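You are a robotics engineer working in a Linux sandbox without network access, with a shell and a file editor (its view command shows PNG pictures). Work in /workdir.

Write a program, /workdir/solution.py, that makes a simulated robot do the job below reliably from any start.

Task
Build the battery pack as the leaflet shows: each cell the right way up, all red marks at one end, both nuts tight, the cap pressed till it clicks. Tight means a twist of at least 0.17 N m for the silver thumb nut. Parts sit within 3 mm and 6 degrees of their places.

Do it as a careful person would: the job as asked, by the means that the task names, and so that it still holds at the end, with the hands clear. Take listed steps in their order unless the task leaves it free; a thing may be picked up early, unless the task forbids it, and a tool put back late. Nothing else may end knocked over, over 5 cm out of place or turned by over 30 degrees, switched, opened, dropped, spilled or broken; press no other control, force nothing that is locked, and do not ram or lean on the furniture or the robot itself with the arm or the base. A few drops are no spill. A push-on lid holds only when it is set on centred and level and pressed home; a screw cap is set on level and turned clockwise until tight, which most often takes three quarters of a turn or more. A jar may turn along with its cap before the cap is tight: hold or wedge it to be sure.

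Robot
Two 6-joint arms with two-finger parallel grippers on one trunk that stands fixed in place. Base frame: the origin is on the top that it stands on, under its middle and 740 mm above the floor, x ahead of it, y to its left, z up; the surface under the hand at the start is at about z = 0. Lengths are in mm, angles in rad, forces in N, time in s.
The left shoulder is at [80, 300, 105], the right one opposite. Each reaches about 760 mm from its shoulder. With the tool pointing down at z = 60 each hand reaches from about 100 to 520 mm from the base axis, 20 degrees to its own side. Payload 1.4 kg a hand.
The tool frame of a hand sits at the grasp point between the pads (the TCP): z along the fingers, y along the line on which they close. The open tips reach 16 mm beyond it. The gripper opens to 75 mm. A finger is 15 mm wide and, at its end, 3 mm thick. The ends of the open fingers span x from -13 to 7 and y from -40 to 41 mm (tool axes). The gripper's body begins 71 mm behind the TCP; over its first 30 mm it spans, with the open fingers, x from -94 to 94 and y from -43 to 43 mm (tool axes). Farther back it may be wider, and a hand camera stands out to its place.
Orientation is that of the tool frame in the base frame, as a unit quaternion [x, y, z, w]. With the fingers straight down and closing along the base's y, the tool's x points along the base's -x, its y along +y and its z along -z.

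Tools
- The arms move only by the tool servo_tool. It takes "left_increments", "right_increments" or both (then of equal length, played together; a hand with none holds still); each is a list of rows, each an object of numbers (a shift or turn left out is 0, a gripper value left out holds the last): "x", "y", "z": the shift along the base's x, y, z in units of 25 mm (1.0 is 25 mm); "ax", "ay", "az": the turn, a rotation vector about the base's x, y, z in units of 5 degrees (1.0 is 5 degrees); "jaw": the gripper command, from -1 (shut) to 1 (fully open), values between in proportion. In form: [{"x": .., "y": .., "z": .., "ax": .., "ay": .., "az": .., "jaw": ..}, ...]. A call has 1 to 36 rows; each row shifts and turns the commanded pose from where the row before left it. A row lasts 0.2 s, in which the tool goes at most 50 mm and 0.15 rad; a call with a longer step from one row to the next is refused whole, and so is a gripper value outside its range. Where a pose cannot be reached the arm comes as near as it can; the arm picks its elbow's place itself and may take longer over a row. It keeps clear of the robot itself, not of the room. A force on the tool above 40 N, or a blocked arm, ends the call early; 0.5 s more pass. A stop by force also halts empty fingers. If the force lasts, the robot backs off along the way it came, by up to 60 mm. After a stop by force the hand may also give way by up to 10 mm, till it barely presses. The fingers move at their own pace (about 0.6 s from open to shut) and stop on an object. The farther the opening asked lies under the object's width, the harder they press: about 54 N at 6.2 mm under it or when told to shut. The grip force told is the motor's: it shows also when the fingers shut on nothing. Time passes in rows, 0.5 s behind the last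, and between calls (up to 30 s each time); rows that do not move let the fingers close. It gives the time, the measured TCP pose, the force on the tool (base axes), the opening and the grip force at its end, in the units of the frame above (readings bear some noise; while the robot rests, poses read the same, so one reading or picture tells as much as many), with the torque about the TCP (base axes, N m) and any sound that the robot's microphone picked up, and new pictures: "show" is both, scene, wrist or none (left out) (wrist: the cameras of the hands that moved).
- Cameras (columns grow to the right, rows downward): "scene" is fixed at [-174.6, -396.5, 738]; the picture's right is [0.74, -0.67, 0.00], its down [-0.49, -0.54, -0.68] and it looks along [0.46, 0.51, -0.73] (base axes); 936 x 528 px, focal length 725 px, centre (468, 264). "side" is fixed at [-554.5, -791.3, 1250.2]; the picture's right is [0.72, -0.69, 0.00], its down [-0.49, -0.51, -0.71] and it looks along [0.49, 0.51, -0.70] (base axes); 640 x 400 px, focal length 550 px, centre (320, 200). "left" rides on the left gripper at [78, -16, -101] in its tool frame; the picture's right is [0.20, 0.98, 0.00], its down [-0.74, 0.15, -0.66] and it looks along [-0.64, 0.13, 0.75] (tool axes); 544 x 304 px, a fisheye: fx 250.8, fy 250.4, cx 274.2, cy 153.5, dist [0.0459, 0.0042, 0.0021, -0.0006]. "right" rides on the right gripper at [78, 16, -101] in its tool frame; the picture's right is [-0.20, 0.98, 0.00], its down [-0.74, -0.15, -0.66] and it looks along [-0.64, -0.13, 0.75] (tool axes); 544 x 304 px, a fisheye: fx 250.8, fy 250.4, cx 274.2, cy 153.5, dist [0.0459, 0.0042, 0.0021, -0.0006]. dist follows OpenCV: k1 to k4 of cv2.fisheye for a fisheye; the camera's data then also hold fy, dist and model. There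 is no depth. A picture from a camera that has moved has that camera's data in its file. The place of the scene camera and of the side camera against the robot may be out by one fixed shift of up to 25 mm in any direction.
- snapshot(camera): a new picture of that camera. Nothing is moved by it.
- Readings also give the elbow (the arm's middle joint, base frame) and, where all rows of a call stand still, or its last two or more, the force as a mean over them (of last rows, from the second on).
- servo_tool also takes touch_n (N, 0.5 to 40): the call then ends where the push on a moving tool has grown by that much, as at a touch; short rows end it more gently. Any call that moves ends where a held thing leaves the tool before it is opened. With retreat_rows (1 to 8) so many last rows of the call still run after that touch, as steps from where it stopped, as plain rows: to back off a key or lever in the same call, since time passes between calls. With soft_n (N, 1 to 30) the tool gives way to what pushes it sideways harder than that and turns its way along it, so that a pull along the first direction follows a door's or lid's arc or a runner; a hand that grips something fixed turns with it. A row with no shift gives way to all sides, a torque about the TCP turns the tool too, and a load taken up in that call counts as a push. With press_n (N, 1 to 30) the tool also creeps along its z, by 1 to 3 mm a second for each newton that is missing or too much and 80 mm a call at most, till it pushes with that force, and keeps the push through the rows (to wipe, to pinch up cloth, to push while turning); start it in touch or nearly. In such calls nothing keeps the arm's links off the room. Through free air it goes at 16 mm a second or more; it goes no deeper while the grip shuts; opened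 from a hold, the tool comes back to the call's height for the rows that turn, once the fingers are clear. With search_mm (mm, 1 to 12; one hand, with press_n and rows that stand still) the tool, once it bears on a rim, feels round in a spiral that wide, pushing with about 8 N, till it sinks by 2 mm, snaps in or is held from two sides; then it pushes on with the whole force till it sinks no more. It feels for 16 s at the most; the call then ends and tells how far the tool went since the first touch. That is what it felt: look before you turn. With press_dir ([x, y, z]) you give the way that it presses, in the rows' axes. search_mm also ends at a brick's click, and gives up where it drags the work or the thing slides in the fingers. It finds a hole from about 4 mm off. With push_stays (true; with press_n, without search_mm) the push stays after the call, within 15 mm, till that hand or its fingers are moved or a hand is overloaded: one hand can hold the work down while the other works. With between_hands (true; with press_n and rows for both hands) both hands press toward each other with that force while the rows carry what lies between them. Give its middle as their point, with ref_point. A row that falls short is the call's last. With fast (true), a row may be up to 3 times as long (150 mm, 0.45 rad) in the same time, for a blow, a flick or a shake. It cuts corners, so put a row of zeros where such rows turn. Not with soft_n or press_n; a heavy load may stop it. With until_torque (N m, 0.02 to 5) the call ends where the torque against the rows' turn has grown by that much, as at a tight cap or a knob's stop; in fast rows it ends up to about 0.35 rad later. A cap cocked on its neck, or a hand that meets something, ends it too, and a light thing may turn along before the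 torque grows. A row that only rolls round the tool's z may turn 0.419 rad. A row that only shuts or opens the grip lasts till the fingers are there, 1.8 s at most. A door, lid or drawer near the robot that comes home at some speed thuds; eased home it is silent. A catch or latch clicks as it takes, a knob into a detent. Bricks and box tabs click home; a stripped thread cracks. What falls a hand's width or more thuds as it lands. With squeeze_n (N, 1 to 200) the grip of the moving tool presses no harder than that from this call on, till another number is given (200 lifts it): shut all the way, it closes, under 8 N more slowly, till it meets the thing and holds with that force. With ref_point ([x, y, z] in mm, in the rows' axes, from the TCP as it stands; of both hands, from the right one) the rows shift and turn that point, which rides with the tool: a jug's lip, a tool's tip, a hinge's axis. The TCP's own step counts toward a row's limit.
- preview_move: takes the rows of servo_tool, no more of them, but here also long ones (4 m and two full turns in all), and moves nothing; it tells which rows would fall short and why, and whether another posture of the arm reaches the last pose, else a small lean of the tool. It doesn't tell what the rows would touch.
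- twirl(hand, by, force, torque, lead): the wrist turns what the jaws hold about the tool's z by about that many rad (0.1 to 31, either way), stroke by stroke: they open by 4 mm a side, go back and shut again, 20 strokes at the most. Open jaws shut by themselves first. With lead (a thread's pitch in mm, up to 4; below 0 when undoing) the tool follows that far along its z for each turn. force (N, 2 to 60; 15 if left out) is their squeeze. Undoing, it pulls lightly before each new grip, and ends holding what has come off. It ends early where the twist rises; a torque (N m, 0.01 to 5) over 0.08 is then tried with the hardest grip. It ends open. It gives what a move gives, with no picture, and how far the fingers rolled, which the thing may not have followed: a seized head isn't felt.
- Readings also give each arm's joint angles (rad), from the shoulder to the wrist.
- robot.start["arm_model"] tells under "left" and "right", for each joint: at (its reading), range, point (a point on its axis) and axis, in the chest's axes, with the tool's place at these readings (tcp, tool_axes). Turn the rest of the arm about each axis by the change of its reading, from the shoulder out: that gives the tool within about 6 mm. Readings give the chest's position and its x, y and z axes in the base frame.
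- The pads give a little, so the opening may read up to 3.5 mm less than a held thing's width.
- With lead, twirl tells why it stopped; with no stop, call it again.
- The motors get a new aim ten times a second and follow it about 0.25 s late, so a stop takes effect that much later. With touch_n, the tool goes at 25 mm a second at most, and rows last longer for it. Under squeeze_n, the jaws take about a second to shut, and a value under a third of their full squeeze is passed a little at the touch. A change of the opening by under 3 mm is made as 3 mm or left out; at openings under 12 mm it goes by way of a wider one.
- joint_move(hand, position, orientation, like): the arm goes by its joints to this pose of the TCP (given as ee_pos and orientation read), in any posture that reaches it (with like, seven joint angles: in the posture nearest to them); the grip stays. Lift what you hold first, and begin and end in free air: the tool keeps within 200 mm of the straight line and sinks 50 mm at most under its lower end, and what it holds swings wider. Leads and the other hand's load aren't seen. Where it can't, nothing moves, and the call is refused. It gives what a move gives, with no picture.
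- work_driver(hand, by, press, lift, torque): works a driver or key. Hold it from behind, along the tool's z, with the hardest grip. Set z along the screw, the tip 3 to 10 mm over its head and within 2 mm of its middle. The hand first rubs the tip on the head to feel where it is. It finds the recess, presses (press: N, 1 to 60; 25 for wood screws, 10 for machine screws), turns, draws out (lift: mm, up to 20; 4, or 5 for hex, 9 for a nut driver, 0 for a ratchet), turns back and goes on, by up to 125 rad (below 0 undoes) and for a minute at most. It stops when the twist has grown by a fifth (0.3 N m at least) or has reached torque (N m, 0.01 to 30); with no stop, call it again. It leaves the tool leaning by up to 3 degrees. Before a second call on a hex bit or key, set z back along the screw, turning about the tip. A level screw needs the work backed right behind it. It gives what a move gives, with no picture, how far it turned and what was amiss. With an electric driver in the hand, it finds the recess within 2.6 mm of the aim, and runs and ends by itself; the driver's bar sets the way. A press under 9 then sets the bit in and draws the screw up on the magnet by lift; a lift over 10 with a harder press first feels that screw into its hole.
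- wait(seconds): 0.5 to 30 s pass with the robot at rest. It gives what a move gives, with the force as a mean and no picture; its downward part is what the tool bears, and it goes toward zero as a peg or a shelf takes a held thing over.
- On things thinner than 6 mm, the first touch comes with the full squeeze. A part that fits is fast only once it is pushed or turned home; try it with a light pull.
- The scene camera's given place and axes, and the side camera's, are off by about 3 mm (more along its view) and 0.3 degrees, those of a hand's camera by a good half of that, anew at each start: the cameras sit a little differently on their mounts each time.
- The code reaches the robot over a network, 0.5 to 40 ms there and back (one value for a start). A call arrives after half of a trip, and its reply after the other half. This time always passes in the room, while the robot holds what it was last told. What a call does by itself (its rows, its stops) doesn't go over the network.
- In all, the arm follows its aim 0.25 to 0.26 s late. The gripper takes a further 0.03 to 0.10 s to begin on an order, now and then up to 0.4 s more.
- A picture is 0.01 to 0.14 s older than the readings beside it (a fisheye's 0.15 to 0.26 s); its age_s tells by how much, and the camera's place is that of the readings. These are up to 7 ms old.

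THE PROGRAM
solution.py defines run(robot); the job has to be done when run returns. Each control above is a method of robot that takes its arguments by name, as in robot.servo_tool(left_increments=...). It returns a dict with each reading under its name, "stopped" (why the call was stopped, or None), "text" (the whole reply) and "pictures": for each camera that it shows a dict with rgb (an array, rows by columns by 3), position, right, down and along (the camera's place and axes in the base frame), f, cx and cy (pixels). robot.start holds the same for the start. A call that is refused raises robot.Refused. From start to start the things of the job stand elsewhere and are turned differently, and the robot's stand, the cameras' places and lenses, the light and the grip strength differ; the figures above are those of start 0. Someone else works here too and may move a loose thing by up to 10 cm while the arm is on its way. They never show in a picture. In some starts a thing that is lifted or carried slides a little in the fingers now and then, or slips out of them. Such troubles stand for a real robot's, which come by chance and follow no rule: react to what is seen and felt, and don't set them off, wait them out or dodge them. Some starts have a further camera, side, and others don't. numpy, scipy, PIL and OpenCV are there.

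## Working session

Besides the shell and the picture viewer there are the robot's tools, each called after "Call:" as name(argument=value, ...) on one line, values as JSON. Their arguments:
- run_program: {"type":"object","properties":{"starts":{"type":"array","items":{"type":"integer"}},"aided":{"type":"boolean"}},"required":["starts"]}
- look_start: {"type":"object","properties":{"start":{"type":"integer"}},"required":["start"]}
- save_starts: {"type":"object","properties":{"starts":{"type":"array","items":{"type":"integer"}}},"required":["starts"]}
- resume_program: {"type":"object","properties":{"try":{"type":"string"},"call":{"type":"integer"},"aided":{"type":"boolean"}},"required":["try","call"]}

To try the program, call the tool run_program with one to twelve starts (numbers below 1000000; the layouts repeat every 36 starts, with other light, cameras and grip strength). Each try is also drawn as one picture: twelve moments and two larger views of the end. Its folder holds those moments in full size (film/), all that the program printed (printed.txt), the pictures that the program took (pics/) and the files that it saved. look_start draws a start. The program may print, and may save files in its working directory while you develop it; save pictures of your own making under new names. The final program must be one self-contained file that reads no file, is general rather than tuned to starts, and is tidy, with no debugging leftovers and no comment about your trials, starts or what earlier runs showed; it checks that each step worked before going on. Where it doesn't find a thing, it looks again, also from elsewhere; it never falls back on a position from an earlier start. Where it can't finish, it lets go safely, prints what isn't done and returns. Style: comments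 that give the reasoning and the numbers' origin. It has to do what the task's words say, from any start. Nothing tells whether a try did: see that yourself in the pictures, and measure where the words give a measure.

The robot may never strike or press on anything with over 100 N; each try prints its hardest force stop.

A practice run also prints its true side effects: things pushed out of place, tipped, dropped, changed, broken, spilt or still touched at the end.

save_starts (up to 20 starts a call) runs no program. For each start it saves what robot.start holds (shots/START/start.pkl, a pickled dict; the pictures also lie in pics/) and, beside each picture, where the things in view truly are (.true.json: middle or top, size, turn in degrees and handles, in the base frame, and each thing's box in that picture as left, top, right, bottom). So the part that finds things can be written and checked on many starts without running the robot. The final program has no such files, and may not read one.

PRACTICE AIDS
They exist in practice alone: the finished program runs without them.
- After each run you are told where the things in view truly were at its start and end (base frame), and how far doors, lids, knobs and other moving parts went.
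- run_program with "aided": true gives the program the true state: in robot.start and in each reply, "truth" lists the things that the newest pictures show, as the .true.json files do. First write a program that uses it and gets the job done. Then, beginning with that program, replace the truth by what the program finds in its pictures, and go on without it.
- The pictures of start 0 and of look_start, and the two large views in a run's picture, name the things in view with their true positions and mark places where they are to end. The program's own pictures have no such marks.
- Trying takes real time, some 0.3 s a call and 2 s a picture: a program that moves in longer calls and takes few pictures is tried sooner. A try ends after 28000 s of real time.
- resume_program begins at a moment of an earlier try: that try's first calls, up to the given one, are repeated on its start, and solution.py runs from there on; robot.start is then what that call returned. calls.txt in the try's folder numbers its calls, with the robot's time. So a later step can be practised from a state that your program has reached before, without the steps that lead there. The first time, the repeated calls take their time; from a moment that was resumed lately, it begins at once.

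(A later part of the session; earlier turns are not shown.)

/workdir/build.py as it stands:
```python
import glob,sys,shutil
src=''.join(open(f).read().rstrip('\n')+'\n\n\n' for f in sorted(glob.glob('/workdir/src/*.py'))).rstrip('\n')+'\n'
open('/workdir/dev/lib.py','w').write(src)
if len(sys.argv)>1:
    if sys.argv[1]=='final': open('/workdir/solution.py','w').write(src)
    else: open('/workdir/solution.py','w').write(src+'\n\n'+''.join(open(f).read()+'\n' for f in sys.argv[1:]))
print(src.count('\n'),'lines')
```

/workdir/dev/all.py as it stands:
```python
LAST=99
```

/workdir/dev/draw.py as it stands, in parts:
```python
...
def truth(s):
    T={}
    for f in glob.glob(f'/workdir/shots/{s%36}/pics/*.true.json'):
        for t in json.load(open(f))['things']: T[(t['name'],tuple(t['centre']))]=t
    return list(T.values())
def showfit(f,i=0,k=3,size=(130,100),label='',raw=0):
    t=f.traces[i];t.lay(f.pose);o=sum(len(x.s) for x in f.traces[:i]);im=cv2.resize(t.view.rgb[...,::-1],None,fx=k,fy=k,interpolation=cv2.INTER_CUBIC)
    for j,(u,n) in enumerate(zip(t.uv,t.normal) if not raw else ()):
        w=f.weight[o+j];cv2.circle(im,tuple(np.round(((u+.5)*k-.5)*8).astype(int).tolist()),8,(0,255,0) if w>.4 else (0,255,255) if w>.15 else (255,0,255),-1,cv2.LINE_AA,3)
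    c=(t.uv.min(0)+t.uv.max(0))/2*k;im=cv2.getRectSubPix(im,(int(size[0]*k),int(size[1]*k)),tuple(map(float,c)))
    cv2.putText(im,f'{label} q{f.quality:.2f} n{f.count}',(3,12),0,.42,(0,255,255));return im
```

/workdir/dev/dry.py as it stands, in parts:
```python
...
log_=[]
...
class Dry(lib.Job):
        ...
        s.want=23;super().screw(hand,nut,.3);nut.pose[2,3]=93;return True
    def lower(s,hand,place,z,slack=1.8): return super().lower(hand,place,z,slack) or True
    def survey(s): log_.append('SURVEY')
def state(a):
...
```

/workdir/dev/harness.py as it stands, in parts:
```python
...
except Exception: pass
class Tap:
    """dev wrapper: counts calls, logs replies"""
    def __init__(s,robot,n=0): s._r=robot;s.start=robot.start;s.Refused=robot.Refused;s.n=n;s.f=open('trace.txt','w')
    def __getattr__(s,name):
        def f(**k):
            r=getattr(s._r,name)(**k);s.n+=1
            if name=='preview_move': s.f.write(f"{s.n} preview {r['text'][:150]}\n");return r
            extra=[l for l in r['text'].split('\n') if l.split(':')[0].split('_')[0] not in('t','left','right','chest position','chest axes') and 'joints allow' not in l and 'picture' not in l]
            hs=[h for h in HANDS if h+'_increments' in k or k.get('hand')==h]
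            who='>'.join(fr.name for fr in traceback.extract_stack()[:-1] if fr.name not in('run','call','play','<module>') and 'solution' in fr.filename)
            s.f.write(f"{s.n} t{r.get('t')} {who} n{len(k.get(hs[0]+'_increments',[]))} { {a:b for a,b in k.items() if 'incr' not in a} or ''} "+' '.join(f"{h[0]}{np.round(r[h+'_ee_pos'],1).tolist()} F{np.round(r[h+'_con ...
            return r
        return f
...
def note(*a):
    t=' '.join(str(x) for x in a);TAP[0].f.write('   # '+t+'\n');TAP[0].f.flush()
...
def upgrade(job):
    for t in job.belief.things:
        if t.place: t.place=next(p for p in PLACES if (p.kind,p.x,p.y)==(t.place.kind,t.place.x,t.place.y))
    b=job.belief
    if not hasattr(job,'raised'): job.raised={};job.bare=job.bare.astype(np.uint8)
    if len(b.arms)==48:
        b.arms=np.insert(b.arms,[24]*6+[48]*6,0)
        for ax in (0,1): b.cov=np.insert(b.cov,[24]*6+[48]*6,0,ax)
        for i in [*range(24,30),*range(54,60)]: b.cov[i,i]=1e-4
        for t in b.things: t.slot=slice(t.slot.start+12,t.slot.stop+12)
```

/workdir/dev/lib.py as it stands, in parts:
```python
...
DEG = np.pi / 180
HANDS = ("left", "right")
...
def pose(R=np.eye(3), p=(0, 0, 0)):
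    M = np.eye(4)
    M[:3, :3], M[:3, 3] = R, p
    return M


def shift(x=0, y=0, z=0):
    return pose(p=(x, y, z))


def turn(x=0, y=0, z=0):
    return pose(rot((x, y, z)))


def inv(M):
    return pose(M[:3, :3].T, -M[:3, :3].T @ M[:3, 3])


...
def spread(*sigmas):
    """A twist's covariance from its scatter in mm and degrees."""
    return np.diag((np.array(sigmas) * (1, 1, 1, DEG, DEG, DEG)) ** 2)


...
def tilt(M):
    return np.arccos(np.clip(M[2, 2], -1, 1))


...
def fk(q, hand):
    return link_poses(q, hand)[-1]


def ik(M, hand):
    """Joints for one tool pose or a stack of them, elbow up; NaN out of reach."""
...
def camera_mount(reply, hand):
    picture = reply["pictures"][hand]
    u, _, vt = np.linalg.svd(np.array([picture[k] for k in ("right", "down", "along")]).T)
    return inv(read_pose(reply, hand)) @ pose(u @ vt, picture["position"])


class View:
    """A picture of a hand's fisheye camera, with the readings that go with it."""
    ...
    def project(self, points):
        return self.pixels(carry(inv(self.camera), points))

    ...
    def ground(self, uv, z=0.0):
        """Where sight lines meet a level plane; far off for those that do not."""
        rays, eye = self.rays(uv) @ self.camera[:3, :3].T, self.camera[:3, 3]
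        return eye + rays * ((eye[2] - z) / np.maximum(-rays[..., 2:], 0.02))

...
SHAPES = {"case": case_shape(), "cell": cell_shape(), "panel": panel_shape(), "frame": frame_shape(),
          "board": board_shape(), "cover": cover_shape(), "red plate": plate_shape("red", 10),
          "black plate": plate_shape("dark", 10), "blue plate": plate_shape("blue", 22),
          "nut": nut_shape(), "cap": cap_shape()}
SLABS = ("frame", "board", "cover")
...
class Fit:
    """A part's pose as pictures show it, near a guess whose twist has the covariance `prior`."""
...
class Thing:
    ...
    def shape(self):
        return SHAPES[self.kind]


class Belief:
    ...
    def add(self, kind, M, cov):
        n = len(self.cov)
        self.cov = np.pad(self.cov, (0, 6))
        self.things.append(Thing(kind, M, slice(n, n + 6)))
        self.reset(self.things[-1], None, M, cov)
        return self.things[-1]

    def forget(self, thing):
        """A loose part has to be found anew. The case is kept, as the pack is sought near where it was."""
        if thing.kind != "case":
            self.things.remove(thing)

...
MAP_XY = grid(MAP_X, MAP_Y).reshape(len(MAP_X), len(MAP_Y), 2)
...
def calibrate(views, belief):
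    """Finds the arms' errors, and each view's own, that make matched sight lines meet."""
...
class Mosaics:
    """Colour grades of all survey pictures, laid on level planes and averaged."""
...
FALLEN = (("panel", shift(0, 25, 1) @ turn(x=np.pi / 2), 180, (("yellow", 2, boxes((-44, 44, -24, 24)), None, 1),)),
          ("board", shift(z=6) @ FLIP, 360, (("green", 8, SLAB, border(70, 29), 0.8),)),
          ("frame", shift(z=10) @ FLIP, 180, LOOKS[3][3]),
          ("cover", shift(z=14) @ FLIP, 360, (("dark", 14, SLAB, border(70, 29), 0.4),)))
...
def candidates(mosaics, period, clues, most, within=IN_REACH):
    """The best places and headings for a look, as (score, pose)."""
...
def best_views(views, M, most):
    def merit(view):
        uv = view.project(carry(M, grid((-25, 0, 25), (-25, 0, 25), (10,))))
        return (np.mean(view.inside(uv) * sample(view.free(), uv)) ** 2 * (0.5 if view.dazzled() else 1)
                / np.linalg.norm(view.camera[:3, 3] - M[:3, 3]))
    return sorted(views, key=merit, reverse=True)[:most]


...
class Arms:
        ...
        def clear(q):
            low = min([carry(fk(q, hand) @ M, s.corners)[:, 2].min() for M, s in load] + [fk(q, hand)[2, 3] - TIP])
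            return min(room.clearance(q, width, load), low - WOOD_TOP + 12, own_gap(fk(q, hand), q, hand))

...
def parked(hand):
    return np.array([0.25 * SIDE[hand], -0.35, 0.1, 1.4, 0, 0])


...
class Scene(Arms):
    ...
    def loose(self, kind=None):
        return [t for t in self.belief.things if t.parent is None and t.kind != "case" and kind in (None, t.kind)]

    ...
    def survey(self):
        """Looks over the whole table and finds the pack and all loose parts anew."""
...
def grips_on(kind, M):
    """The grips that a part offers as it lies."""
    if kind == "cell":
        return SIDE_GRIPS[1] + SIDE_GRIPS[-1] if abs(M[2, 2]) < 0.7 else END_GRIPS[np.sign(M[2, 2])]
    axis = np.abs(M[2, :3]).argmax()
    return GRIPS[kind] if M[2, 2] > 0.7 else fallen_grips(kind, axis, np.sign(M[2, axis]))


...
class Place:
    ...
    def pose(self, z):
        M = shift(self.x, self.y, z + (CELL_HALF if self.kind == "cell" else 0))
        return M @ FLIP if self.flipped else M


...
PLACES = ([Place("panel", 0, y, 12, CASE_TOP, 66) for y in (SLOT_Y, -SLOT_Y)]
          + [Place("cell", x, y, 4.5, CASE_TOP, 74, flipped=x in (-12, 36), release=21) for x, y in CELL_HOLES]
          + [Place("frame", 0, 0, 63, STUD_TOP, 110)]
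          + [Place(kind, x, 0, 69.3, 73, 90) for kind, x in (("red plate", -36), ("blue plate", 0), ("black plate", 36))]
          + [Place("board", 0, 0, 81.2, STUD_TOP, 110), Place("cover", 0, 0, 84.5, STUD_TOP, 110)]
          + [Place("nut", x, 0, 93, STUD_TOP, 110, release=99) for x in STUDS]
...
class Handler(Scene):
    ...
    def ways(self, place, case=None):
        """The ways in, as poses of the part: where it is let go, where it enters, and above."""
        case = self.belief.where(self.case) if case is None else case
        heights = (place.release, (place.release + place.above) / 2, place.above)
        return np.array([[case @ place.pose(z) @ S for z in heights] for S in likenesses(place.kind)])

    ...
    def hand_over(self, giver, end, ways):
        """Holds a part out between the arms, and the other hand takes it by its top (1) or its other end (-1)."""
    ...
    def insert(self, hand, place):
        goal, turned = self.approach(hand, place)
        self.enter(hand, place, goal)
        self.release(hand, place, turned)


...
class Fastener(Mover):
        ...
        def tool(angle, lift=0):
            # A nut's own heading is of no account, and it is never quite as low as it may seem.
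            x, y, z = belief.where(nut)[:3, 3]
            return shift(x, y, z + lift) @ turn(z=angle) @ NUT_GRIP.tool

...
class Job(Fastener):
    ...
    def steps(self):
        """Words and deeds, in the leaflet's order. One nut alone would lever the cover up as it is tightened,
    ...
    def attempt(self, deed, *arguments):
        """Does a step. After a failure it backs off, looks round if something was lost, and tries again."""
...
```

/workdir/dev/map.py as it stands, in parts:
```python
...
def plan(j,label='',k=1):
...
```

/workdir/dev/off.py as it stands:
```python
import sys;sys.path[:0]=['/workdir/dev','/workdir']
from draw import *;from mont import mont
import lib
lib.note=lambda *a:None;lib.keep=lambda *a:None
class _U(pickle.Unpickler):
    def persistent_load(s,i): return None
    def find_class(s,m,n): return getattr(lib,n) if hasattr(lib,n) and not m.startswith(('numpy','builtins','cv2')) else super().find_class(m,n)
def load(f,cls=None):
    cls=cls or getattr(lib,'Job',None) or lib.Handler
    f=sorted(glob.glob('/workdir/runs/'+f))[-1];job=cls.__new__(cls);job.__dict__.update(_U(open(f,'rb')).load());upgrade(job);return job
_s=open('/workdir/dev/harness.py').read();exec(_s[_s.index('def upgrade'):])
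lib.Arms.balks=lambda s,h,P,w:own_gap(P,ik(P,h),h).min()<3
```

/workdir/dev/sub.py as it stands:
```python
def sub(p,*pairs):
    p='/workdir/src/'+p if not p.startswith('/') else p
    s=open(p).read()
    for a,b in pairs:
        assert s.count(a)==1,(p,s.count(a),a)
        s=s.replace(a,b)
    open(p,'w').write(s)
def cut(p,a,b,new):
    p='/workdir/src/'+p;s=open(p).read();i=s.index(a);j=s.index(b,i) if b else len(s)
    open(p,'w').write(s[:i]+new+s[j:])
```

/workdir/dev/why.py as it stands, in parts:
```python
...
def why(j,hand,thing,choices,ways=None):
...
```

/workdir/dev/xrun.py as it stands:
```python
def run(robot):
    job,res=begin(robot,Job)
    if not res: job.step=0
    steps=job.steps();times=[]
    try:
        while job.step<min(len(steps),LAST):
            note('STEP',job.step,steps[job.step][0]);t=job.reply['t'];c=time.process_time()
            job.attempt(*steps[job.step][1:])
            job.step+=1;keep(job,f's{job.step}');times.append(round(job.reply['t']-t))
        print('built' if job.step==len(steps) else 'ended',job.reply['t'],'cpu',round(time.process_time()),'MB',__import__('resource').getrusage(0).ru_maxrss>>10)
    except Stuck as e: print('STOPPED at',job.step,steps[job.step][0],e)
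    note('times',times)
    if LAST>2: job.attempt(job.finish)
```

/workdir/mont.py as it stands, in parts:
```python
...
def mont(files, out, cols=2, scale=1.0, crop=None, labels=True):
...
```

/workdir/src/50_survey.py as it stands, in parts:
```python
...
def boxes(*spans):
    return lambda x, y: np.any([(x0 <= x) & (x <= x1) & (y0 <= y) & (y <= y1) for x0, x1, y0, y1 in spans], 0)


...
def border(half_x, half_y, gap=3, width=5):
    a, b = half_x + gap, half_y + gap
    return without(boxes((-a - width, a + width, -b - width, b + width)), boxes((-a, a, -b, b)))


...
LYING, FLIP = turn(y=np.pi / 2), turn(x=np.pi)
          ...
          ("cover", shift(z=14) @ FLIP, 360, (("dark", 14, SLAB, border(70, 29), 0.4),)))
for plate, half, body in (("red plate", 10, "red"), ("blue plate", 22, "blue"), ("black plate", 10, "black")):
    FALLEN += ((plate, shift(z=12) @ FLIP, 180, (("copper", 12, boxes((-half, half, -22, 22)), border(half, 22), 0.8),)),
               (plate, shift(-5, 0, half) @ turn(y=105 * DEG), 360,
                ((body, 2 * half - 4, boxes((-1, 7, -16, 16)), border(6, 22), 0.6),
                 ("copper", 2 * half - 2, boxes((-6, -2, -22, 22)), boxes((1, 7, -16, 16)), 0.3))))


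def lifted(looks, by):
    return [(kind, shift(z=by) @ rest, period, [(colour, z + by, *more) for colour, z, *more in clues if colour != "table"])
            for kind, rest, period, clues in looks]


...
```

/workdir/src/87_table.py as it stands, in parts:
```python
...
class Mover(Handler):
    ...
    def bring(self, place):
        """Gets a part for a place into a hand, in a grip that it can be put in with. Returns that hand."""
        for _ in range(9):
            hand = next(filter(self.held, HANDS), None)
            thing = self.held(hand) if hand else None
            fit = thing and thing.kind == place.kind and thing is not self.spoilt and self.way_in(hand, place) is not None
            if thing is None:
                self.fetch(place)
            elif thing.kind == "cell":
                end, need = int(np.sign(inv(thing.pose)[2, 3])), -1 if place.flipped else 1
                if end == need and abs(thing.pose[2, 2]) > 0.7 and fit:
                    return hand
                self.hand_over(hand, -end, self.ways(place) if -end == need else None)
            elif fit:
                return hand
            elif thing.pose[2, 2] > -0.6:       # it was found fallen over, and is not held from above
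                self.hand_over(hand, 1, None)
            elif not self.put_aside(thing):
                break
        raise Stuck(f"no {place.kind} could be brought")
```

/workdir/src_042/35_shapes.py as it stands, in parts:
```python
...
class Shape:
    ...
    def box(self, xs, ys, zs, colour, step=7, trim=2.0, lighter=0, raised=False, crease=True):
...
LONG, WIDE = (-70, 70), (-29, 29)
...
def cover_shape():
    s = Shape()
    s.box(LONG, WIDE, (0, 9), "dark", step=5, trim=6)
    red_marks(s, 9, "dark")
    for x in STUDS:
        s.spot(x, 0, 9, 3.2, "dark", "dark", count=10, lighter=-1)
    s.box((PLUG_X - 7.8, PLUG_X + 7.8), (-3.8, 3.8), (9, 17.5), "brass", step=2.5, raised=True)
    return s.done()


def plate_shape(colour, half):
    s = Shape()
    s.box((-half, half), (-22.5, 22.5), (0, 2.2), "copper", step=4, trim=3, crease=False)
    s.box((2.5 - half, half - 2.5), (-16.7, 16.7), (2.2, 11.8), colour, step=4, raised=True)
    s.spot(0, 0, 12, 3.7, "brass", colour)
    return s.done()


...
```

```bash
cd /workdir && sed -i 's/except Stuck as e: log_.append(f.GAVE UP {w}.)/except (Stuck,StopIteration) as e: log_.append(f"GAVE UP {w}")/' dev/dry.py && sed -i "s/def survey(s): log_.append('SURVEY')/def survey(s): log_.append('SURVEY');s.raised={t:c for t,c in s.raised.items() if s.belief.where(t)[2,3]>1}/" dev/dry.py && cat >> dev/harness.py <<'EOF'
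EOF
sed -i "s/job.raised={};job.bare=job.bare.astype(np.uint8)/job.raised={t:carry(b.where(t),t.shape.corners) for t in job.loose() if t.kind in SLABS and (carry(b.where(t),t.shape.corners)-t.shape.corners)[:,2].max()>6};job.bare=job.bare.astype(np.uint8);[fill(job.bare,c,1) for c in job.raised.values()]/" dev/harness.py && python3 build.py dev/harness.py dev/xrun.py dev/all.py && (timeout 500 ./py dev/dry.py 042_start16 | cut -c1-900 & timeout 500 ./py dev/dry.py 042_start20 | cut -c1-900; wait)
```

```text
2489 linesTraceback (most recent call last):
  File "/workdir/dev/lib.py", line 2254, in <genexpr>
    if not any(self.put_aside(self.uppermost(t)) for t in raised):
               ~~~~~~~~~~~~~~^^^^^^^^^^^^^^^^^^^
  File "/workdir/dev/lib.py", line 2175, in put_aside
    ways = self.ways(next(p for p in PLACES if p.kind == thing.kind and p not in taken), site)
                     ~~~~^^^^^^^^^^^^^^^^^^^^^^^^^^^^^^^^^^^^^^^^^^^^^^^^^^^^^^^^^^^^^^
StopIteration

The above exception was the direct cause of the following exception:

Traceback (most recent call last):
  File "/workdir/dev/dry.py", line 45, in <module>
    try: j.attempt(*d)
         ~~~~~~~~~^^^^
  File "/workdir/dev/lib.py", line 2457, in attempt
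    return deed(*arguments)
  File "/workdir/dev/lib.py", line 2422, in fit
    self.insert(self.bring(place), place)
                ~~~~~~~~~~^^^^^^^
  File "/workdir/dev/lib.py", line 2281, in bring
    self.fetch(place)
    ~~~~~~~~~~^^^^^^^
  File "/workdir/dev/lib.py", line 2263, in fetch
    return self.seek(place.kind)
           ~~~~~~~~~^^^^^^^^^^^^
  File "/workdir/dev/lib.py", line 2254, in seek
    if not any(self.put_aside(self.uppermost(t)) for t in raised):
           ~~~^^^^^^^^^^^^^^^^^^^^^^^^^^^^^^^^^^^^^^^^^^^^^^^^^^^
RuntimeError: generator raised StopIteration
Traceback (most recent call last):
  File "/workdir/dev/lib.py", line 2254, in <genexpr>
    if not any(self.put_aside(self.uppermost(t)) for t in raised):
               ~~~~~~~~~~~~~~^^^^^^^^^^^^^^^^^^^
  File "/workdir/dev/lib.py", line 2175, in put_aside
    ways = self.ways(next(p for p in PLACES if p.kind == thing.kind and p not in taken), site)
                     ~~~~^^^^^^^^^^^^^^^^^^^^^^^^^^^^^^^^^^^^^^^^^^^^^^^^^^^^^^^^^^^^^^
StopIteration

The above exception was the direct cause of the following exception:

Traceback (most recent call last):
  File "/workdir/dev/dry.py", line 45, in <module>
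    try: j.attempt(*d)
         ~~~~~~~~~^^^^
  File "/workdir/dev/lib.py", line 2457, in attempt
    return deed(*arguments)
  File "/workdir/dev/lib.py", line 2422, in fit
    self.insert(self.bring(place), place)
                ~~~~~~~~~~^^^^^^^
  File "/workdir/dev/lib.py", line 2281, in bring
    self.fetch(place)
    ~~~~~~~~~~^^^^^^^
  File "/workdir/dev/lib.py", line 2263, in fetch
    return self.seek(place.kind)
           ~~~~~~~~~^^^^^^^^^^^^
  File "/workdir/dev/lib.py", line 2254, in seek
    if not any(self.put_aside(self.uppermost(t)) for t in raised):
           ~~~^^^^^^^^^^^^^^^^^^^^^^^^^^^^^^^^^^^^^^^^^^^^^^^^^^^
RuntimeError: generator raised StopIteration
```

```bash
cd /workdir && sed -i "s/if s.belief.where(t)\[2,3\]>1}/if s.belief.where(t)[2,3]>1 and t.parent is None}/" dev/dry.py && (timeout 500 ./py dev/dry.py 042_start16 2>&1| tail -3 | cut -c1-900 & timeout 500 ./py dev/dry.py 042_start20 2>&1| tail -3 | cut -c1-900; wait)
```

```text
== 042_start16 case [298.  96.] -88 missing ['nut', 'cap'] cpu 81 sim 695
1:site 12.8 7.2; 1:relocate nut left 1.06 pitch 12 [ 0.  2. 20.]; 1:set down [460. 180.   0.] 180; 1:relocate board left 3.05 pitch 32 [38. -0. 14.]; 1:set down [240. 440.   0.] 180; 1:SURVEY; 1:site 12.8 2.9; 1:relocate case left 3.18 pitch 16 [-6.  0. 36.]; 1:set down [226.  48.   0.] -90; 13:FAILED the red plate touches nothing at its place; 13:FAILED the red plate touches nothing at its place; 13:GAVE UP put in the red plate at x -36, y 0 of the case; 14:relocate red plate left 0 pitch 8 [ 4. -0. 21.]; 14:set down [360.  40.   0.] 150; 14:FAILED the blue plate touches nothing at its place; 14:FAILED the blue plate touches nothing at its place; 14:GAVE UP put in the blue plate at x 0, y 0 of the case; 15:relocate blue plate left 0 pitch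 0 [ 2. -0. 21.]; 15:set down [440.  80.   0.] -120; 15:FAILED the black plate touches nothing at its place; 15:FAILED the black plate touches nothing 
== 042_start20 case [391.  26.] 33 missing ['nut', 'cap'] cpu 100 sim 718
1:site 42.0 4.5; 1:relocate nut left 1.52 pitch 0 [-1. -0. 19.]; 1:set down [360. 340.   0.] 0; 1:relocate board left 1.57 pitch 0 [-2.  0. 14.]; 1:set down [240. 440.   0.] 150; 1:SURVEY; 1:site 42.0 0.2; 1:relocate case left 0.69 pitch 16 [ 8.  0. 36.]; 1:set down [238. -12.   0.] -90; 13:FAILED the red plate touches nothing at its place; 13:FAILED the red plate touches nothing at its place; 13:GAVE UP put in the red plate at x -36, y 0 of the case; 14:relocate red plate right 0 pitch 8 [ 4.  0. 21.]; 14:set down [360.  40.   0.] -90; 14:FAILED the blue plate touches nothing at its place; 14:FAILED the blue plate touches nothing at its place; 14:GAVE UP put in the blue plate at x 0, y 0 of the case; 15:relocate blue plate right 0 pitch 8 [-4.  0. 21.]; 15:set down [140. 120.   0.] 0; 15:FAILED the black plate touches nothing at its place; 15:FAILED the black plate touches nothing at it
```

```bash
cd /workdir && sed -i "s/return super().lower(hand,place,z,slack) or True/super().lower(hand,place,z,slack);return slack>0/" dev/dry.py && echo "LAST=15" > dev/last.py && python3 build.py dev/harness.py dev/xrun.py dev/last.py && cat resume.txt && head -3 runs/042_start22/calls.txt && sed -n '585,586p' runs/042_start22/calls.txt | cut -c1-200; grep -m2 -B2 -A2 "STEP 14" runs/042_start22/trace.txt | cut -c1-150
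```

```text
2489 lines
/workdir/runs/042_start22/keep/0585_s14.pkl
1 1.6 s servo_tool
2 6.7 s servo_tool
3 7.4 s servo_tool
585 916.4 s servo_tool
586 918.3 s servo_tool
   # fit213 r red plate q0.68 n53 ok d[-0.0, -1.3, 0.1] [-0.4, -0.8, -0.2] sd[1.4, 1.0, 2.3]
   # seated True [-0.1 -1.2  0.2] [-0.4 -0.7 -0.2]
   # STEP 14 put in the blue plate at x 0, y 0 of the case
586 t918.3 attempt>fit>bring>fetch>seek>survey>look_round>travel n6  l[389.0, 305.8, 218.5] F[-5, 0, -5] w0.0  
587 t923.8 attempt>fit>bring>fetch>seek>survey>look_round>travel n22  r[392.7, -300.2, 222.9] F[2, 1, 4] w41.9  
```

```bash
cd /workdir && ls runs/042_start22/pics | grep png | sort -n | awk -F_ '$1>583 && $1<612' | tr '\n' ' '; grep "look_round>look" runs/042_start22/trace.txt | awk '$1>585 && $1<612{printf $1" "}'; cat dev/draw.py dev/sf.py | head -50
```

```text
586_left.png 586_right.png 588_left.png 588_right.png 590_left.png 590_right.png 592_left.png 592_right.png 594_left.png 594_right.png 597_left.png 597_right.png 599_left.png 599_right.png 601_left.png 601_right.png 603_left.png 603_right.png 605_left.png 605_right.png 589 591 593 595 597 600 602 604 606 608 from lib import *
def wire(im,proj,M,solid,col,k=1):
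    H=ConvexHull(solid.corners);E=set()
    for s,eq,nb in zip(H.simplices,H.equations,H.neighbors):
        for i in range(3):
            if abs(H.equations[nb[i]][:3]@eq[:3])<.999: E.add(tuple(sorted(np.delete(s,i))))
    for a,b in E:
        P=carry(M,np.linspace(solid.corners[a],solid.corners[b],12));uv=(proj(P)+.5)*k-.5
        if np.abs(uv).max()<5000: cv2.polylines(im,[np.round(uv*8).astype(np.int32)],False,col,1,cv2.LINE_AA,3)
COL=[(0,255,255),(0,255,0),(255,100,0),(255,0,255),(0,128,255),(255,255,0),(0,0,255)]
import pickle,json,glob,time
np.set_printoptions(precision=2,suppress=True,linewidth=170)
def truth(s):
    T={}
    for f in glob.glob(f'/workdir/shots/{s%36}/pics/*.true.json'):
        for t in json.load(open(f))['things']: T[(t['name'],tuple(t['centre']))]=t
    return list(T.values())
def showfit(f,i=0,k=3,size=(130,100),label='',raw=0):
    t=f.traces[i];t.lay(f.pose);o=sum(len(x.s) for x in f.traces[:i]);im=cv2.resize(t.view.rgb[...,::-1],None,fx=k,fy=k,interpolation=cv2.INTER_CUBIC)
    for j,(u,n) in enumerate(zip(t.uv,t.normal) if not raw else ()):
        w=f.weight[o+j];cv2.circle(im,tuple(np.round(((u+.5)*k-.5)*8).astype(int).tolist()),8,(0,255,0) if w>.4 else (0,255,255) if w>.15 else (255,0,255),-1,cv2.LINE_AA,3)
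    c=(t.uv.min(0)+t.uv.max(0))/2*k;im=cv2.getRectSubPix(im,(int(size[0]*k),int(size[1]*k)),tuple(map(float,c)))
    cv2.putText(im,f'{label} q{f.quality:.2f} n{f.count}',(3,12),0,.42,(0,255,255));return im
"""python3 dev/sf.py RUN[,RUN] [k=3 w=110 h=90 c=6 kind=.. raw=1] idx.. : refit and draw"""
import sys;sys.path[:0]=['/workdir/dev','/workdir']
from draw import *;from mont import mont
def loadfit(f):
    d=pickle.load(open(f,'rb'));v=View.__new__(View);v.__dict__.update(d['v']);v.rgb=cv2.imdecode(v.rgb,1);v.unhidden=None
    v.robot=[b for h in HANDS for b in arm_solids(d['true'][h],h,v.widths[h],h!=v.hand)];d['view']=v;d['blockers']=[(M,s) for M,k in d['bl'] for s in SHAPES[k].solids];return d
def refit(d): return Fit([d['view']],SHAPES[d['kind']],d['guess'],d['prior'],d['blockers'])
if __name__=='__main__':
    o=dict(k=3,w=110,h=90,c=5,kind='',raw=0,n=40);idx=[]
    for a in sys.argv[2:]:
        if '=' in a: k,x=a.split('=');o[k]=x if k=='kind' else float(x)
        else: idx.append(int(a))
    ims=[]
    for run in sys.argv[1].split(','):
        for f in sorted(glob.glob(f'/workdir/runs/{run}/fits/*.pkl')):
            i=int(f[-7:-4])
            if idx and i not in idx: continue
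            if not any(k in pickle.load(open(f,'rb'))['kind'] for k in o['kind'].split(',')): continue
            d=loadfit(f);ft=refit(d)
            if not ft.traces: print(i,'no traces');continue
            ims.append(showfit(ft,k=o['k'],size=(o['w'],o['h']),label=f"{run.split('start')[1]}/{i} {d['kind']}",raw=o['raw']))
    mont(ims[:int(o['n'])],'/workdir/v/a.png',int(o['c']),1)
```

```bash
cd /workdir && cat > dev/resurvey.py <<'EOF'
"""offline survey replay: views(run, job, k-th survey)"""
import sys;sys.path[:0]=['/workdir/dev','/workdir']
from off import *
import re
def survey_views(run,j,k):
    tr=[l for l in open(f'/workdir/runs/{run}/trace.txt') if l[:1].isdigit()]
    shown=[l for l in tr if "'show'" in l];nums=sorted({int(f.split('/')[-1].split('_')[0]) for f in glob.glob(f'/workdir/runs/{run}/pics/*.png')})
    nums=nums[len(nums)-len(shown):];idx=[n for n,l in zip(nums,shown) if 'look_round' in l][10*k:10*k+10];views=[]
    for n in idx:
        P={h:json.load(open(f'/workdir/runs/{run}/pics/{n:03d}_{h}.json')) for h in HANDS};q={}
        for h,p in P.items():
            u,_,vt=np.linalg.svd(np.array([p[x] for x in('right','down','along')]).T);q[h]=ik(pose(u@vt,p['position'])@inv(j.belief.mounts[h]),h)
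        for h,p in P.items():
            v=View.__new__(View);v.hand=h;v.rgb=cv2.imread(f'/workdir/runs/{run}/pics/{n:03d}_{h}.png')[...,::-1].copy();v.focal=np.array([p['f'],p['fy']]);v.centre=np.array([p['cx'],p['cy']]);v.dist=np.array(p['dist']);v.size=np.array(v.rgb.shape[1::-1]);v.joints=q;v.widths=dict.fromkeys(HANDS,0);v.camera=v.robot=v.white=v.unhidden=None;views.append(v)
    calibrate(views,copy.deepcopy(j.belief));return views
def replay(run,keep,k,missing=()):
    j=load(f'{run}/keep/*_s{keep}.pkl');views=survey_views(run,j,k);j.look_round=lambda:views
    for m in missing: j.missing[m]=1
    lib.note=print;t=time.time();j.survey();print('cpu',round(time.time()-t));return j,views
if __name__=='__main__':
    j,views=replay(sys.argv[1],int(sys.argv[2]),int(sys.argv[3]),sys.argv[4:])
    ims=[]
    for t in j.loose():
        if t.kind in sys.argv[4:]:
            f=Fit(best_views(views,t.pose,4),t.shape,t.pose,spread(1,1,1,1,1,1));ims+=[showfit(f,i,4,(70,60),t.kind) for i in range(len(f.traces))]
    if ims: mont(ims,'/workdir/v/a.png',4,1)
EOF
grep -c "look_round>look" runs/042_start22/trace.txt; awk '/STEP 14/{exit} /look_round>look/{n++} END{print n/10}' runs/042_start22/trace.txt; ./py dev/resurvey.py 042_start22 14 3 'blue plate'
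```

```text
260
4Traceback (most recent call last):
  File "/workdir/dev/resurvey.py", line 21, in <module>
    j,views=replay(sys.argv[1],int(sys.argv[2]),int(sys.argv[3]),sys.argv[4:])
            ~~~~~~^^^^^^^^^^^^^^^^^^^^^^^^^^^^^^^^^^^^^^^^^^^^^^^^^^^^^^^^^^^^
  File "/workdir/dev/resurvey.py", line 17, in replay
    j=load(f'{run}/keep/*_s{keep}.pkl');views=survey_views(run,j,k);j.look_round=lambda:views
                                              ~~~~~~~~~~~~^^^^^^^^^
  File "/workdir/dev/resurvey.py", line 15, in survey_views
    calibrate(views,copy.deepcopy(j.belief));return views
    ~~~~~~~~~^^^^^^^^^^^^^^^^^^^^^^^^^^^^^^^
  File "/workdir/dev/lib.py", line 1014, in calibrate
    ia, ib, rays_a, rays_b = matched_rays(views)
                             ~~~~~~~~~~~~^^^^^^^
  File "/workdir/dev/lib.py", line 992, in matched_rays
    window, uv, seen = map_pixels(view, 10)
                       ~~~~~~~~~~^^^^^^^^^^
  File "/workdir/dev/lib.py", line 980, in map_pixels
    window = map_window(view)
  File "/workdir/dev/lib.py", line 967, in map_window
    x, y = view.camera[:2, 3]
           ~~~~~~~~~~~^^^^^^^
TypeError: 'NoneType' object is not subscriptable
```

```bash
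cd /workdir && sed -i 's/;views.append(v)$/;j.belief.aim(v);views.append(v)/' dev/resurvey.py && ./py dev/resurvey.py 042_start22 14 4 'blue plate'
```

```text
pack 0.91 [-0.17  0.87 -0.07  0.    0.   -0.  ]
found cover [420. -44.  -4.] 120 1 0.91
found cap [341. -37.  -3.] 147 2 0.88
found nut [400. 284.  -5.] 0 2 0.87
found nut [ 459. -141.   -5.] 0 3 0.78
found black plate [321. 285.  -3.] 79 1 0.75
found board [ 346. -352.    1.] -176 8 0.59
cpu 15
```

```bash
cd /workdir && grep -h -A8 -i "blue" shots/22/pics/000_scene.true.json | tr -d ' \n' | grep -o '{"name":"[^"]*blue[^}]*}' | head -2; ./py - <<'EOF'
import sys;sys.path[:0]=['/workdir/dev','/workdir']
from resurvey import *
print([t for t in truth(22) if 'blue' in t['name']])
j=load('042_start22/keep/*_s14.pkl');views=survey_views('042_start22',j,4);m=Mosaics(views)
for kind,rest,period,clues in FALLEN:
    if kind=='blue plate':
        for s,M in candidates(m,period,clues,4):
            f=Fit(best_views(views,M,4),SHAPES[kind],M@rest,spread(3,3,4,12,12,9),(),1.2);print(round(s,2),M[:2,3],round(f.quality,2),f.pose[:3,3],round(tilt(f.pose)/DEG))
P=np.array([505,10,10.]);ims=[]
for v in best_views(views,shift(*P),6):
    ims.append(cv2.resize(cv2.getRectSubPix(v.rgb[...,::-1].copy(),(90,70),tuple(map(float,v.project(P)))),None,fx=4,fy=4,interpolation=cv2.INTER_CUBIC))
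mont(ims,'/workdir/v/a.png',3,1)
EOF
```

```text
{"name":"bluebridgeplate","centre":[498.0,8.0,6.0],"size":[44.0,45.0,12.0],"yaw":-97.0,"tilt":180,"foot_top_z":[0.0,12.0],"box":[286,250,325,281]}
[{'name': 'blue bridge plate', 'centre': [498.0, 8.0, 6.0], 'size': [44.0, 45.0, 12.0], 'yaw': -97.0, 'tilt': 180, 'foot_top_z': [0.0, 12.0], 'box': [22, 91, 61, 135]}]
1.13 [492.   6.] 0.42 [493.48   5.53   7.85] 177
0.5 [490. -12.] 0.12 [488.83 -10.89  13.01] 173
0.46 [474.   8.] 0.13 [474.3    8.17   7.8 ] 176
0.45 [494.  24.] 0.12 [493.73  23.91  11.28] 174
0.57 [ 68. 636.] 0.11 [ 59.26 634.84  20.86] 110
0.39 [ 50. 638.] 0.16 [ 48.65 644.8   20.46] 113
0.37 [ 86. 638.] 0.15 [ 86.76 644.58  17.93] 116
0.33 [146. 630.] 0.11 [135.28 630.78  22.7 ] 119
```

View /workdir/v/a.png

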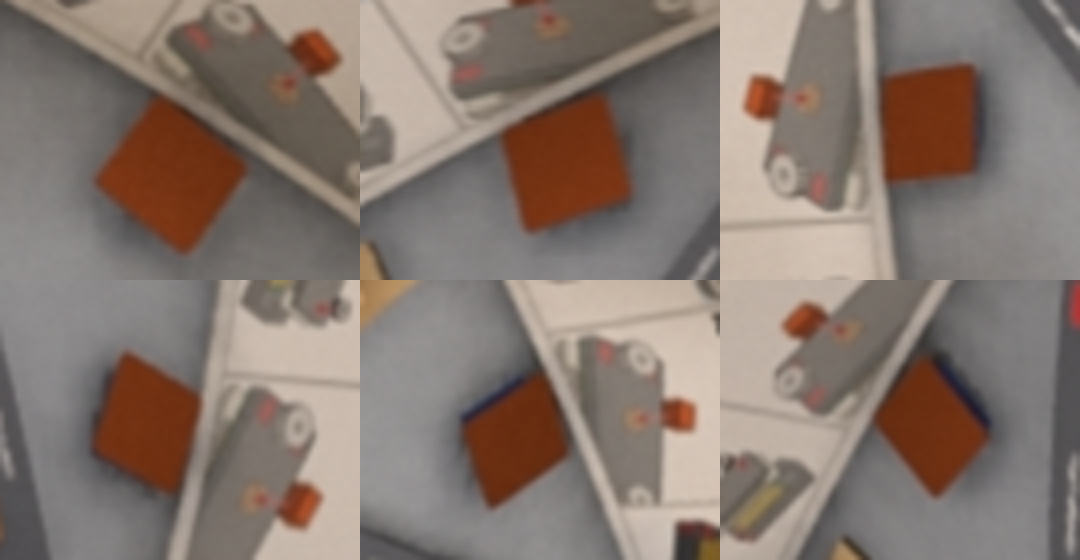

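```bash
cd /workdir && cat > /tmp/e4.py <<'EOF'
import sys;sys.path.insert(0,'/workdir/dev')
from sub import *
sub('35_shapes.py',('"copper", step=4, trim=3, crease=False)','"copper", step=4, trim=3, raised=True, crease=False)'),
('s.box(LONG, WIDE, (0, 9), "dark", step=5, trim=6)','s.box(LONG, WIDE, (0, 9), "dark", step=5, trim=6, raised=True)'))
cut('50_survey.py',"for plate, half, body in","\n\ndef lifted",'''for plate, half, body in (("red plate", 10, "red"), ("blue plate", 22, "blue"), ("black plate", 10, "black")):
    flange = (("copper", 12, boxes((-half, half, -22, 22)), border(half, 22), 0.8),)
    flank = ((body, 2 * half - 4, boxes((-1, 7, -16, 16)), border(6, 22), 0.6),
             ("copper", 2 * half - 2, boxes((-6, -2, -22, 22)), boxes((1, 7, -16, 16)), 0.3))
    FALLEN += ((plate, shift(z=12) @ FLIP, 180, flange), (plate, shift(z=12) @ FLIP @ turn(z=np.pi / 2), 180, flange),
               (plate, shift(-5, 0, half) @ turn(y=105 * DEG), 360, flank))
''')
EOF
./py /tmp/e4.py && python3 build.py dev/harness.py dev/xrun.py dev/last.py && ./py - <<'EOF'
import sys;sys.path[:0]=['/workdir/dev','/workdir']
from resurvey import *
from why import why
import map as mp
j,views=replay('042_start22',14,4,['blue plate'])
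t=j.loose('blue plate')[0];print(t.pose.round(2))
j.belief.joints={h:parked(h) for h in HANDS}
c=j.plan(PLACES[12],[t]);print(c[:2],c[3] and c[3].tool.round(2))
for h in HANDS: why(j,h,t,grips_on(t.kind,t.pose))
mont([mp.plan(j)],'/workdir/v/a.png',1,2)
EOF
```

```text
2490 lines
pack 0.91 [-0.17  0.87 -0.07  0.    0.   -0.  ]
found cover [420. -44.  -4.] 120 1 0.91
found cap [341. -37.  -3.] 147 2 0.88
found nut [400. 284.  -5.] 0 2 0.87
found nut [ 459. -141.   -5.] 0 3 0.78
found black plate [321. 285.  -3.] 79 1 0.75
found board [ 346. -352.    1.] -176 8 0.59
found blue plate [493.   6.   8.] 82 177 0.68
cpu 13
[[  0.13   0.99  -0.02 493.48]
 [  0.99  -0.14  -0.05   5.56]
 [ -0.05  -0.02  -1.     7.88]
 [  0.     0.     0.     1.  ]]
(np.float64(0.5801548660921589), 'left') [[ 0.    1.   -0.    0.  ]
 [-0.96  0.    0.28 -5.85]
 [ 0.28  0.    0.96 -8.9 ]
 [ 0.    0.    0.    1.  ]]
left
  8
  of
  32
  p164 [ 0. -6. -9.] x0.0 jr0.17 own123 fitsTrue clr7 at[588.  36. 109.]
  p156 [ 0. -8. -9.] x0.0 jr0.55 own187 fitsTrue clr13 at[524.  48.  13.]
  p148 [  0. -10.  -8.] x0.0 jr0.82 own229 fitsTrue clr14 at[524.  48.  13.]
  p138 [  0. -12.  -8.] x0.0 jr1.12 own263 fitsTrue clr8 at[360.   2.   8.]
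  p168 [ 2.  0. -9.] x-1.0 jr0.15 own190 fitsTrue clr-9 at[540.  48.  39.]
  p156 [  5.   0. -10.] x-0.9 jr0.23 own216 fitsTrue clr-10 at[540.  52.  29.]
  p148 [10.  0. -8.] x0.8 jr0.28 own206 fitsTrue clr2 at[560.  40.  53.]
  p138 [12.  0. -8.] x0.7 jr0.46 own223 fitsTrue clr-2 at[552.  44.  46.]
right
  4
  of
  32
  p148 [  0. -10.  -8.] x0.0 jr0.49 own210 fitsTrue clr14 at[524.  48.  13.]
  p138 [  0. -12.  -8.] x0.0 jr0.79 own257 fitsTrue clr9 at[364.   4.   7.]
  p148 [-10.   0.  -8.] x-0.8 jr0.43 own208 fitsTrue clr15 at[568. -52.  57.]
  p138 [-12.   0.  -8.] x-0.7 jr0.71 own253 fitsTrue clr3 at[ 455. -135.    8.]
```

```bash
cd /workdir && cat > dev/dryfall.py <<'EOF'
import sys;a=sys.argv[1:];sys.argv=sys.argv[:1]+['v']
sys.path[:0]=['/workdir/dev','/workdir']
from dry import *
import dry
for i,(kind,rest,*_) in enumerate(FALLEN):
    if a and str(i) not in a: continue
    place=next(p for p in PLACES if p.kind==kind);step=PLACES.index(place)+2
    j=off.load(f'042_start21/keep/*_s{step}.pkl',Dry);j.robot=None;b=j.belief;b.joints={h:parked(h) for h in HANDS};j.aims={h:fk(parked(h),h) for h in HANDS};j.failures=0
    for t in j.loose(kind): b.forget(t)
    for t in j.loose():
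        if np.linalg.norm(t.pose[:2,3]-(380,60))<150: b.forget(t)
    j.ground[np.linalg.norm(MAP_XY-(380,60),axis=-1)<110]=0
    if kind in SLABS: rest=shift(z={'board':-2.5,'frame':0,'cover':-5}[kind])@rest
    b.add(kind,shift(380,60)@turn(z=.4)@rest,spread(1,1,1,1,1,1));log_.clear();t=time.time()
    try: j.attempt(j.fit,place);r='ok'
    except Stuck as e: r=e
    print(i,kind,round(tilt(rest)/DEG),r,round(time.time()-t),[l for l in log_ if l.split()[0] in('plan','show','FAILED','relocate')][:7],flush=True)
EOF
(./py dev/dryfall.py 0 1 2 3 4 5 2>&1 | cut -c1-420 & ./py dev/dryfall.py 6 7 9 12 2>&1 | cut -c1-420; wait)
```

```text
(no output)
```

```bash
cd /workdir && sed -i 's/^import sys;a=sys.argv/import sys;ARG=sys.argv/;s/if a and str(i) not in a/if ARG and str(i) not in ARG/' dev/dryfall.py && (./py dev/dryfall.py 0 1 2 3 4 2>&1 | cut -c1-420 & ./py dev/dryfall.py 6 7 9 12 2>&1 | cut -c1-420; wait)
```

```text
6 red plate 105 ok 4 ['plan red plate left 0.28 pitch 106 [-19.   0.   0.]', 'show [380. 104. 222.] [ 0.1 -1.   0.1] 0.28', 'relocate red plate right 0 pitch 16 [ 0. -6. 22.]', 'plan red plate right 0.75 pitch 8 [ 4. -0. 21.]']
7 blue plate 180 ok 3 ['plan blue plate left 0.0 pitch 180 [-2.  0. -8.]', 'show [248.  10. 283.] [ 0.  -1.   0.1] 0.0']
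9 blue plate 105 ok 2 ['plan blue plate left 0.3 pitch 90 [-31.   6.   6.]', 'show [291.   9. 288.] [ 0.1 -0.8  0.5] 0.0']
12 black plate 105 ok 5 ['plan black plate left 0.28 pitch 106 [-19.   0.   0.]', 'show [316. -10. 300.] [-0.  -1.   0.1] 0.28', 'relocate black plate right 0 pitch 16 [ 0. -6. 22.]', 'plan black plate right 0.69 pitch 8 [-4.  0. 21.]']
0 panel 90 ok 6 ['plan panel left 0.0 pitch 90 [-2. 13. 25.]', 'show [314.  99. 210.] [-0.1 -0.9  0.3] 1.56', 'relocate panel right 0 pitch 32 [-36.   0.  47.]', 'plan panel right 0.19 pitch 8 [-18.   0.  47.]']
1 board 180 ok 4 ['plan board left 0.0 pitch 180 [ -2.   0. -10.]', 'show [248.  14. 299.] [-0. -1. -0.] 0.49']
2 frame 180 ok 3 ['plan frame left 0.0 pitch 180 [-2.  0. -9.]', 'show [243. -23. 229.] [-0.2 -1.   0. ] 0.5']
3 cover 180 ok 6 ['plan cover left 0.0 pitch 180 [-2.  0. -8.]', 'show [242.  59. 225.] [ 0.1 -1.   0. ] 0.49', 'relocate cover right 0 pitch 0 [-30.  -0.  18.]', 'plan cover left 1.58 pitch 16 [-6.  0. 18.]']
4 red plate 180 ok 4 ['plan red plate left 0.0 pitch 180 [-2.  0. -8.]', 'show [265.  28. 263.] [ 0.  -1.  -0.1] 0.0', 'relocate red plate right 0 pitch 0 [-0.  1. 21.]', 'plan red plate right 0.61 pitch 8 [-4.  0. 21.]']
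```

```bash
cd /workdir && cat > /tmp/e5.py <<'EOF'
import sys;sys.path.insert(0,'/workdir/dev')
from sub import *
sub('87_table.py',("self.hand_over(hand, 1, None)","self.hand_over(hand, 1, None if self.failures > 2 else self.ways(place))"))
sub('/workdir/dev/harness.py',("            if name=='preview_move': s.f","            if (r.get('t') or 0)>CAP: raise Over\n            if name=='preview_move': s.f"),("class Tap:","CAP=2300\nclass Over(Exception): pass\nclass Tap:"))
sub('/workdir/dev/xrun.py',("    note('times',times)","    except Over: print('OUT OF TIME at',job.step,steps[job.step][0]);return note('times',times)\n    note('times',times)"))
EOF
./py /tmp/e5.py && python3 build.py dev/harness.py dev/xrun.py dev/all.py && ./py dev/dryfall.py 0 4 7 2>&1 | cut -c1-300
```

```text
2490 lines
0 panel 90 ok 5 ['plan panel left 0.0 pitch 90 [-2. 13. 25.]', 'show [347. -34. 262.] [-0.2 -0.9  0.3] 4.52']
4 red plate 180 ok 5 ['plan red plate left 0.0 pitch 180 [-2.  0. -8.]', 'show [275.  -1. 284.] [ 0.1 -1.   0.2] 2.67']
7 blue plate 180 ok 5 ['plan blue plate left 0.0 pitch 180 [-2.  0. -8.]', 'show [284.  17. 288.] [-0.  -1.  -0.2] 1.87']
```

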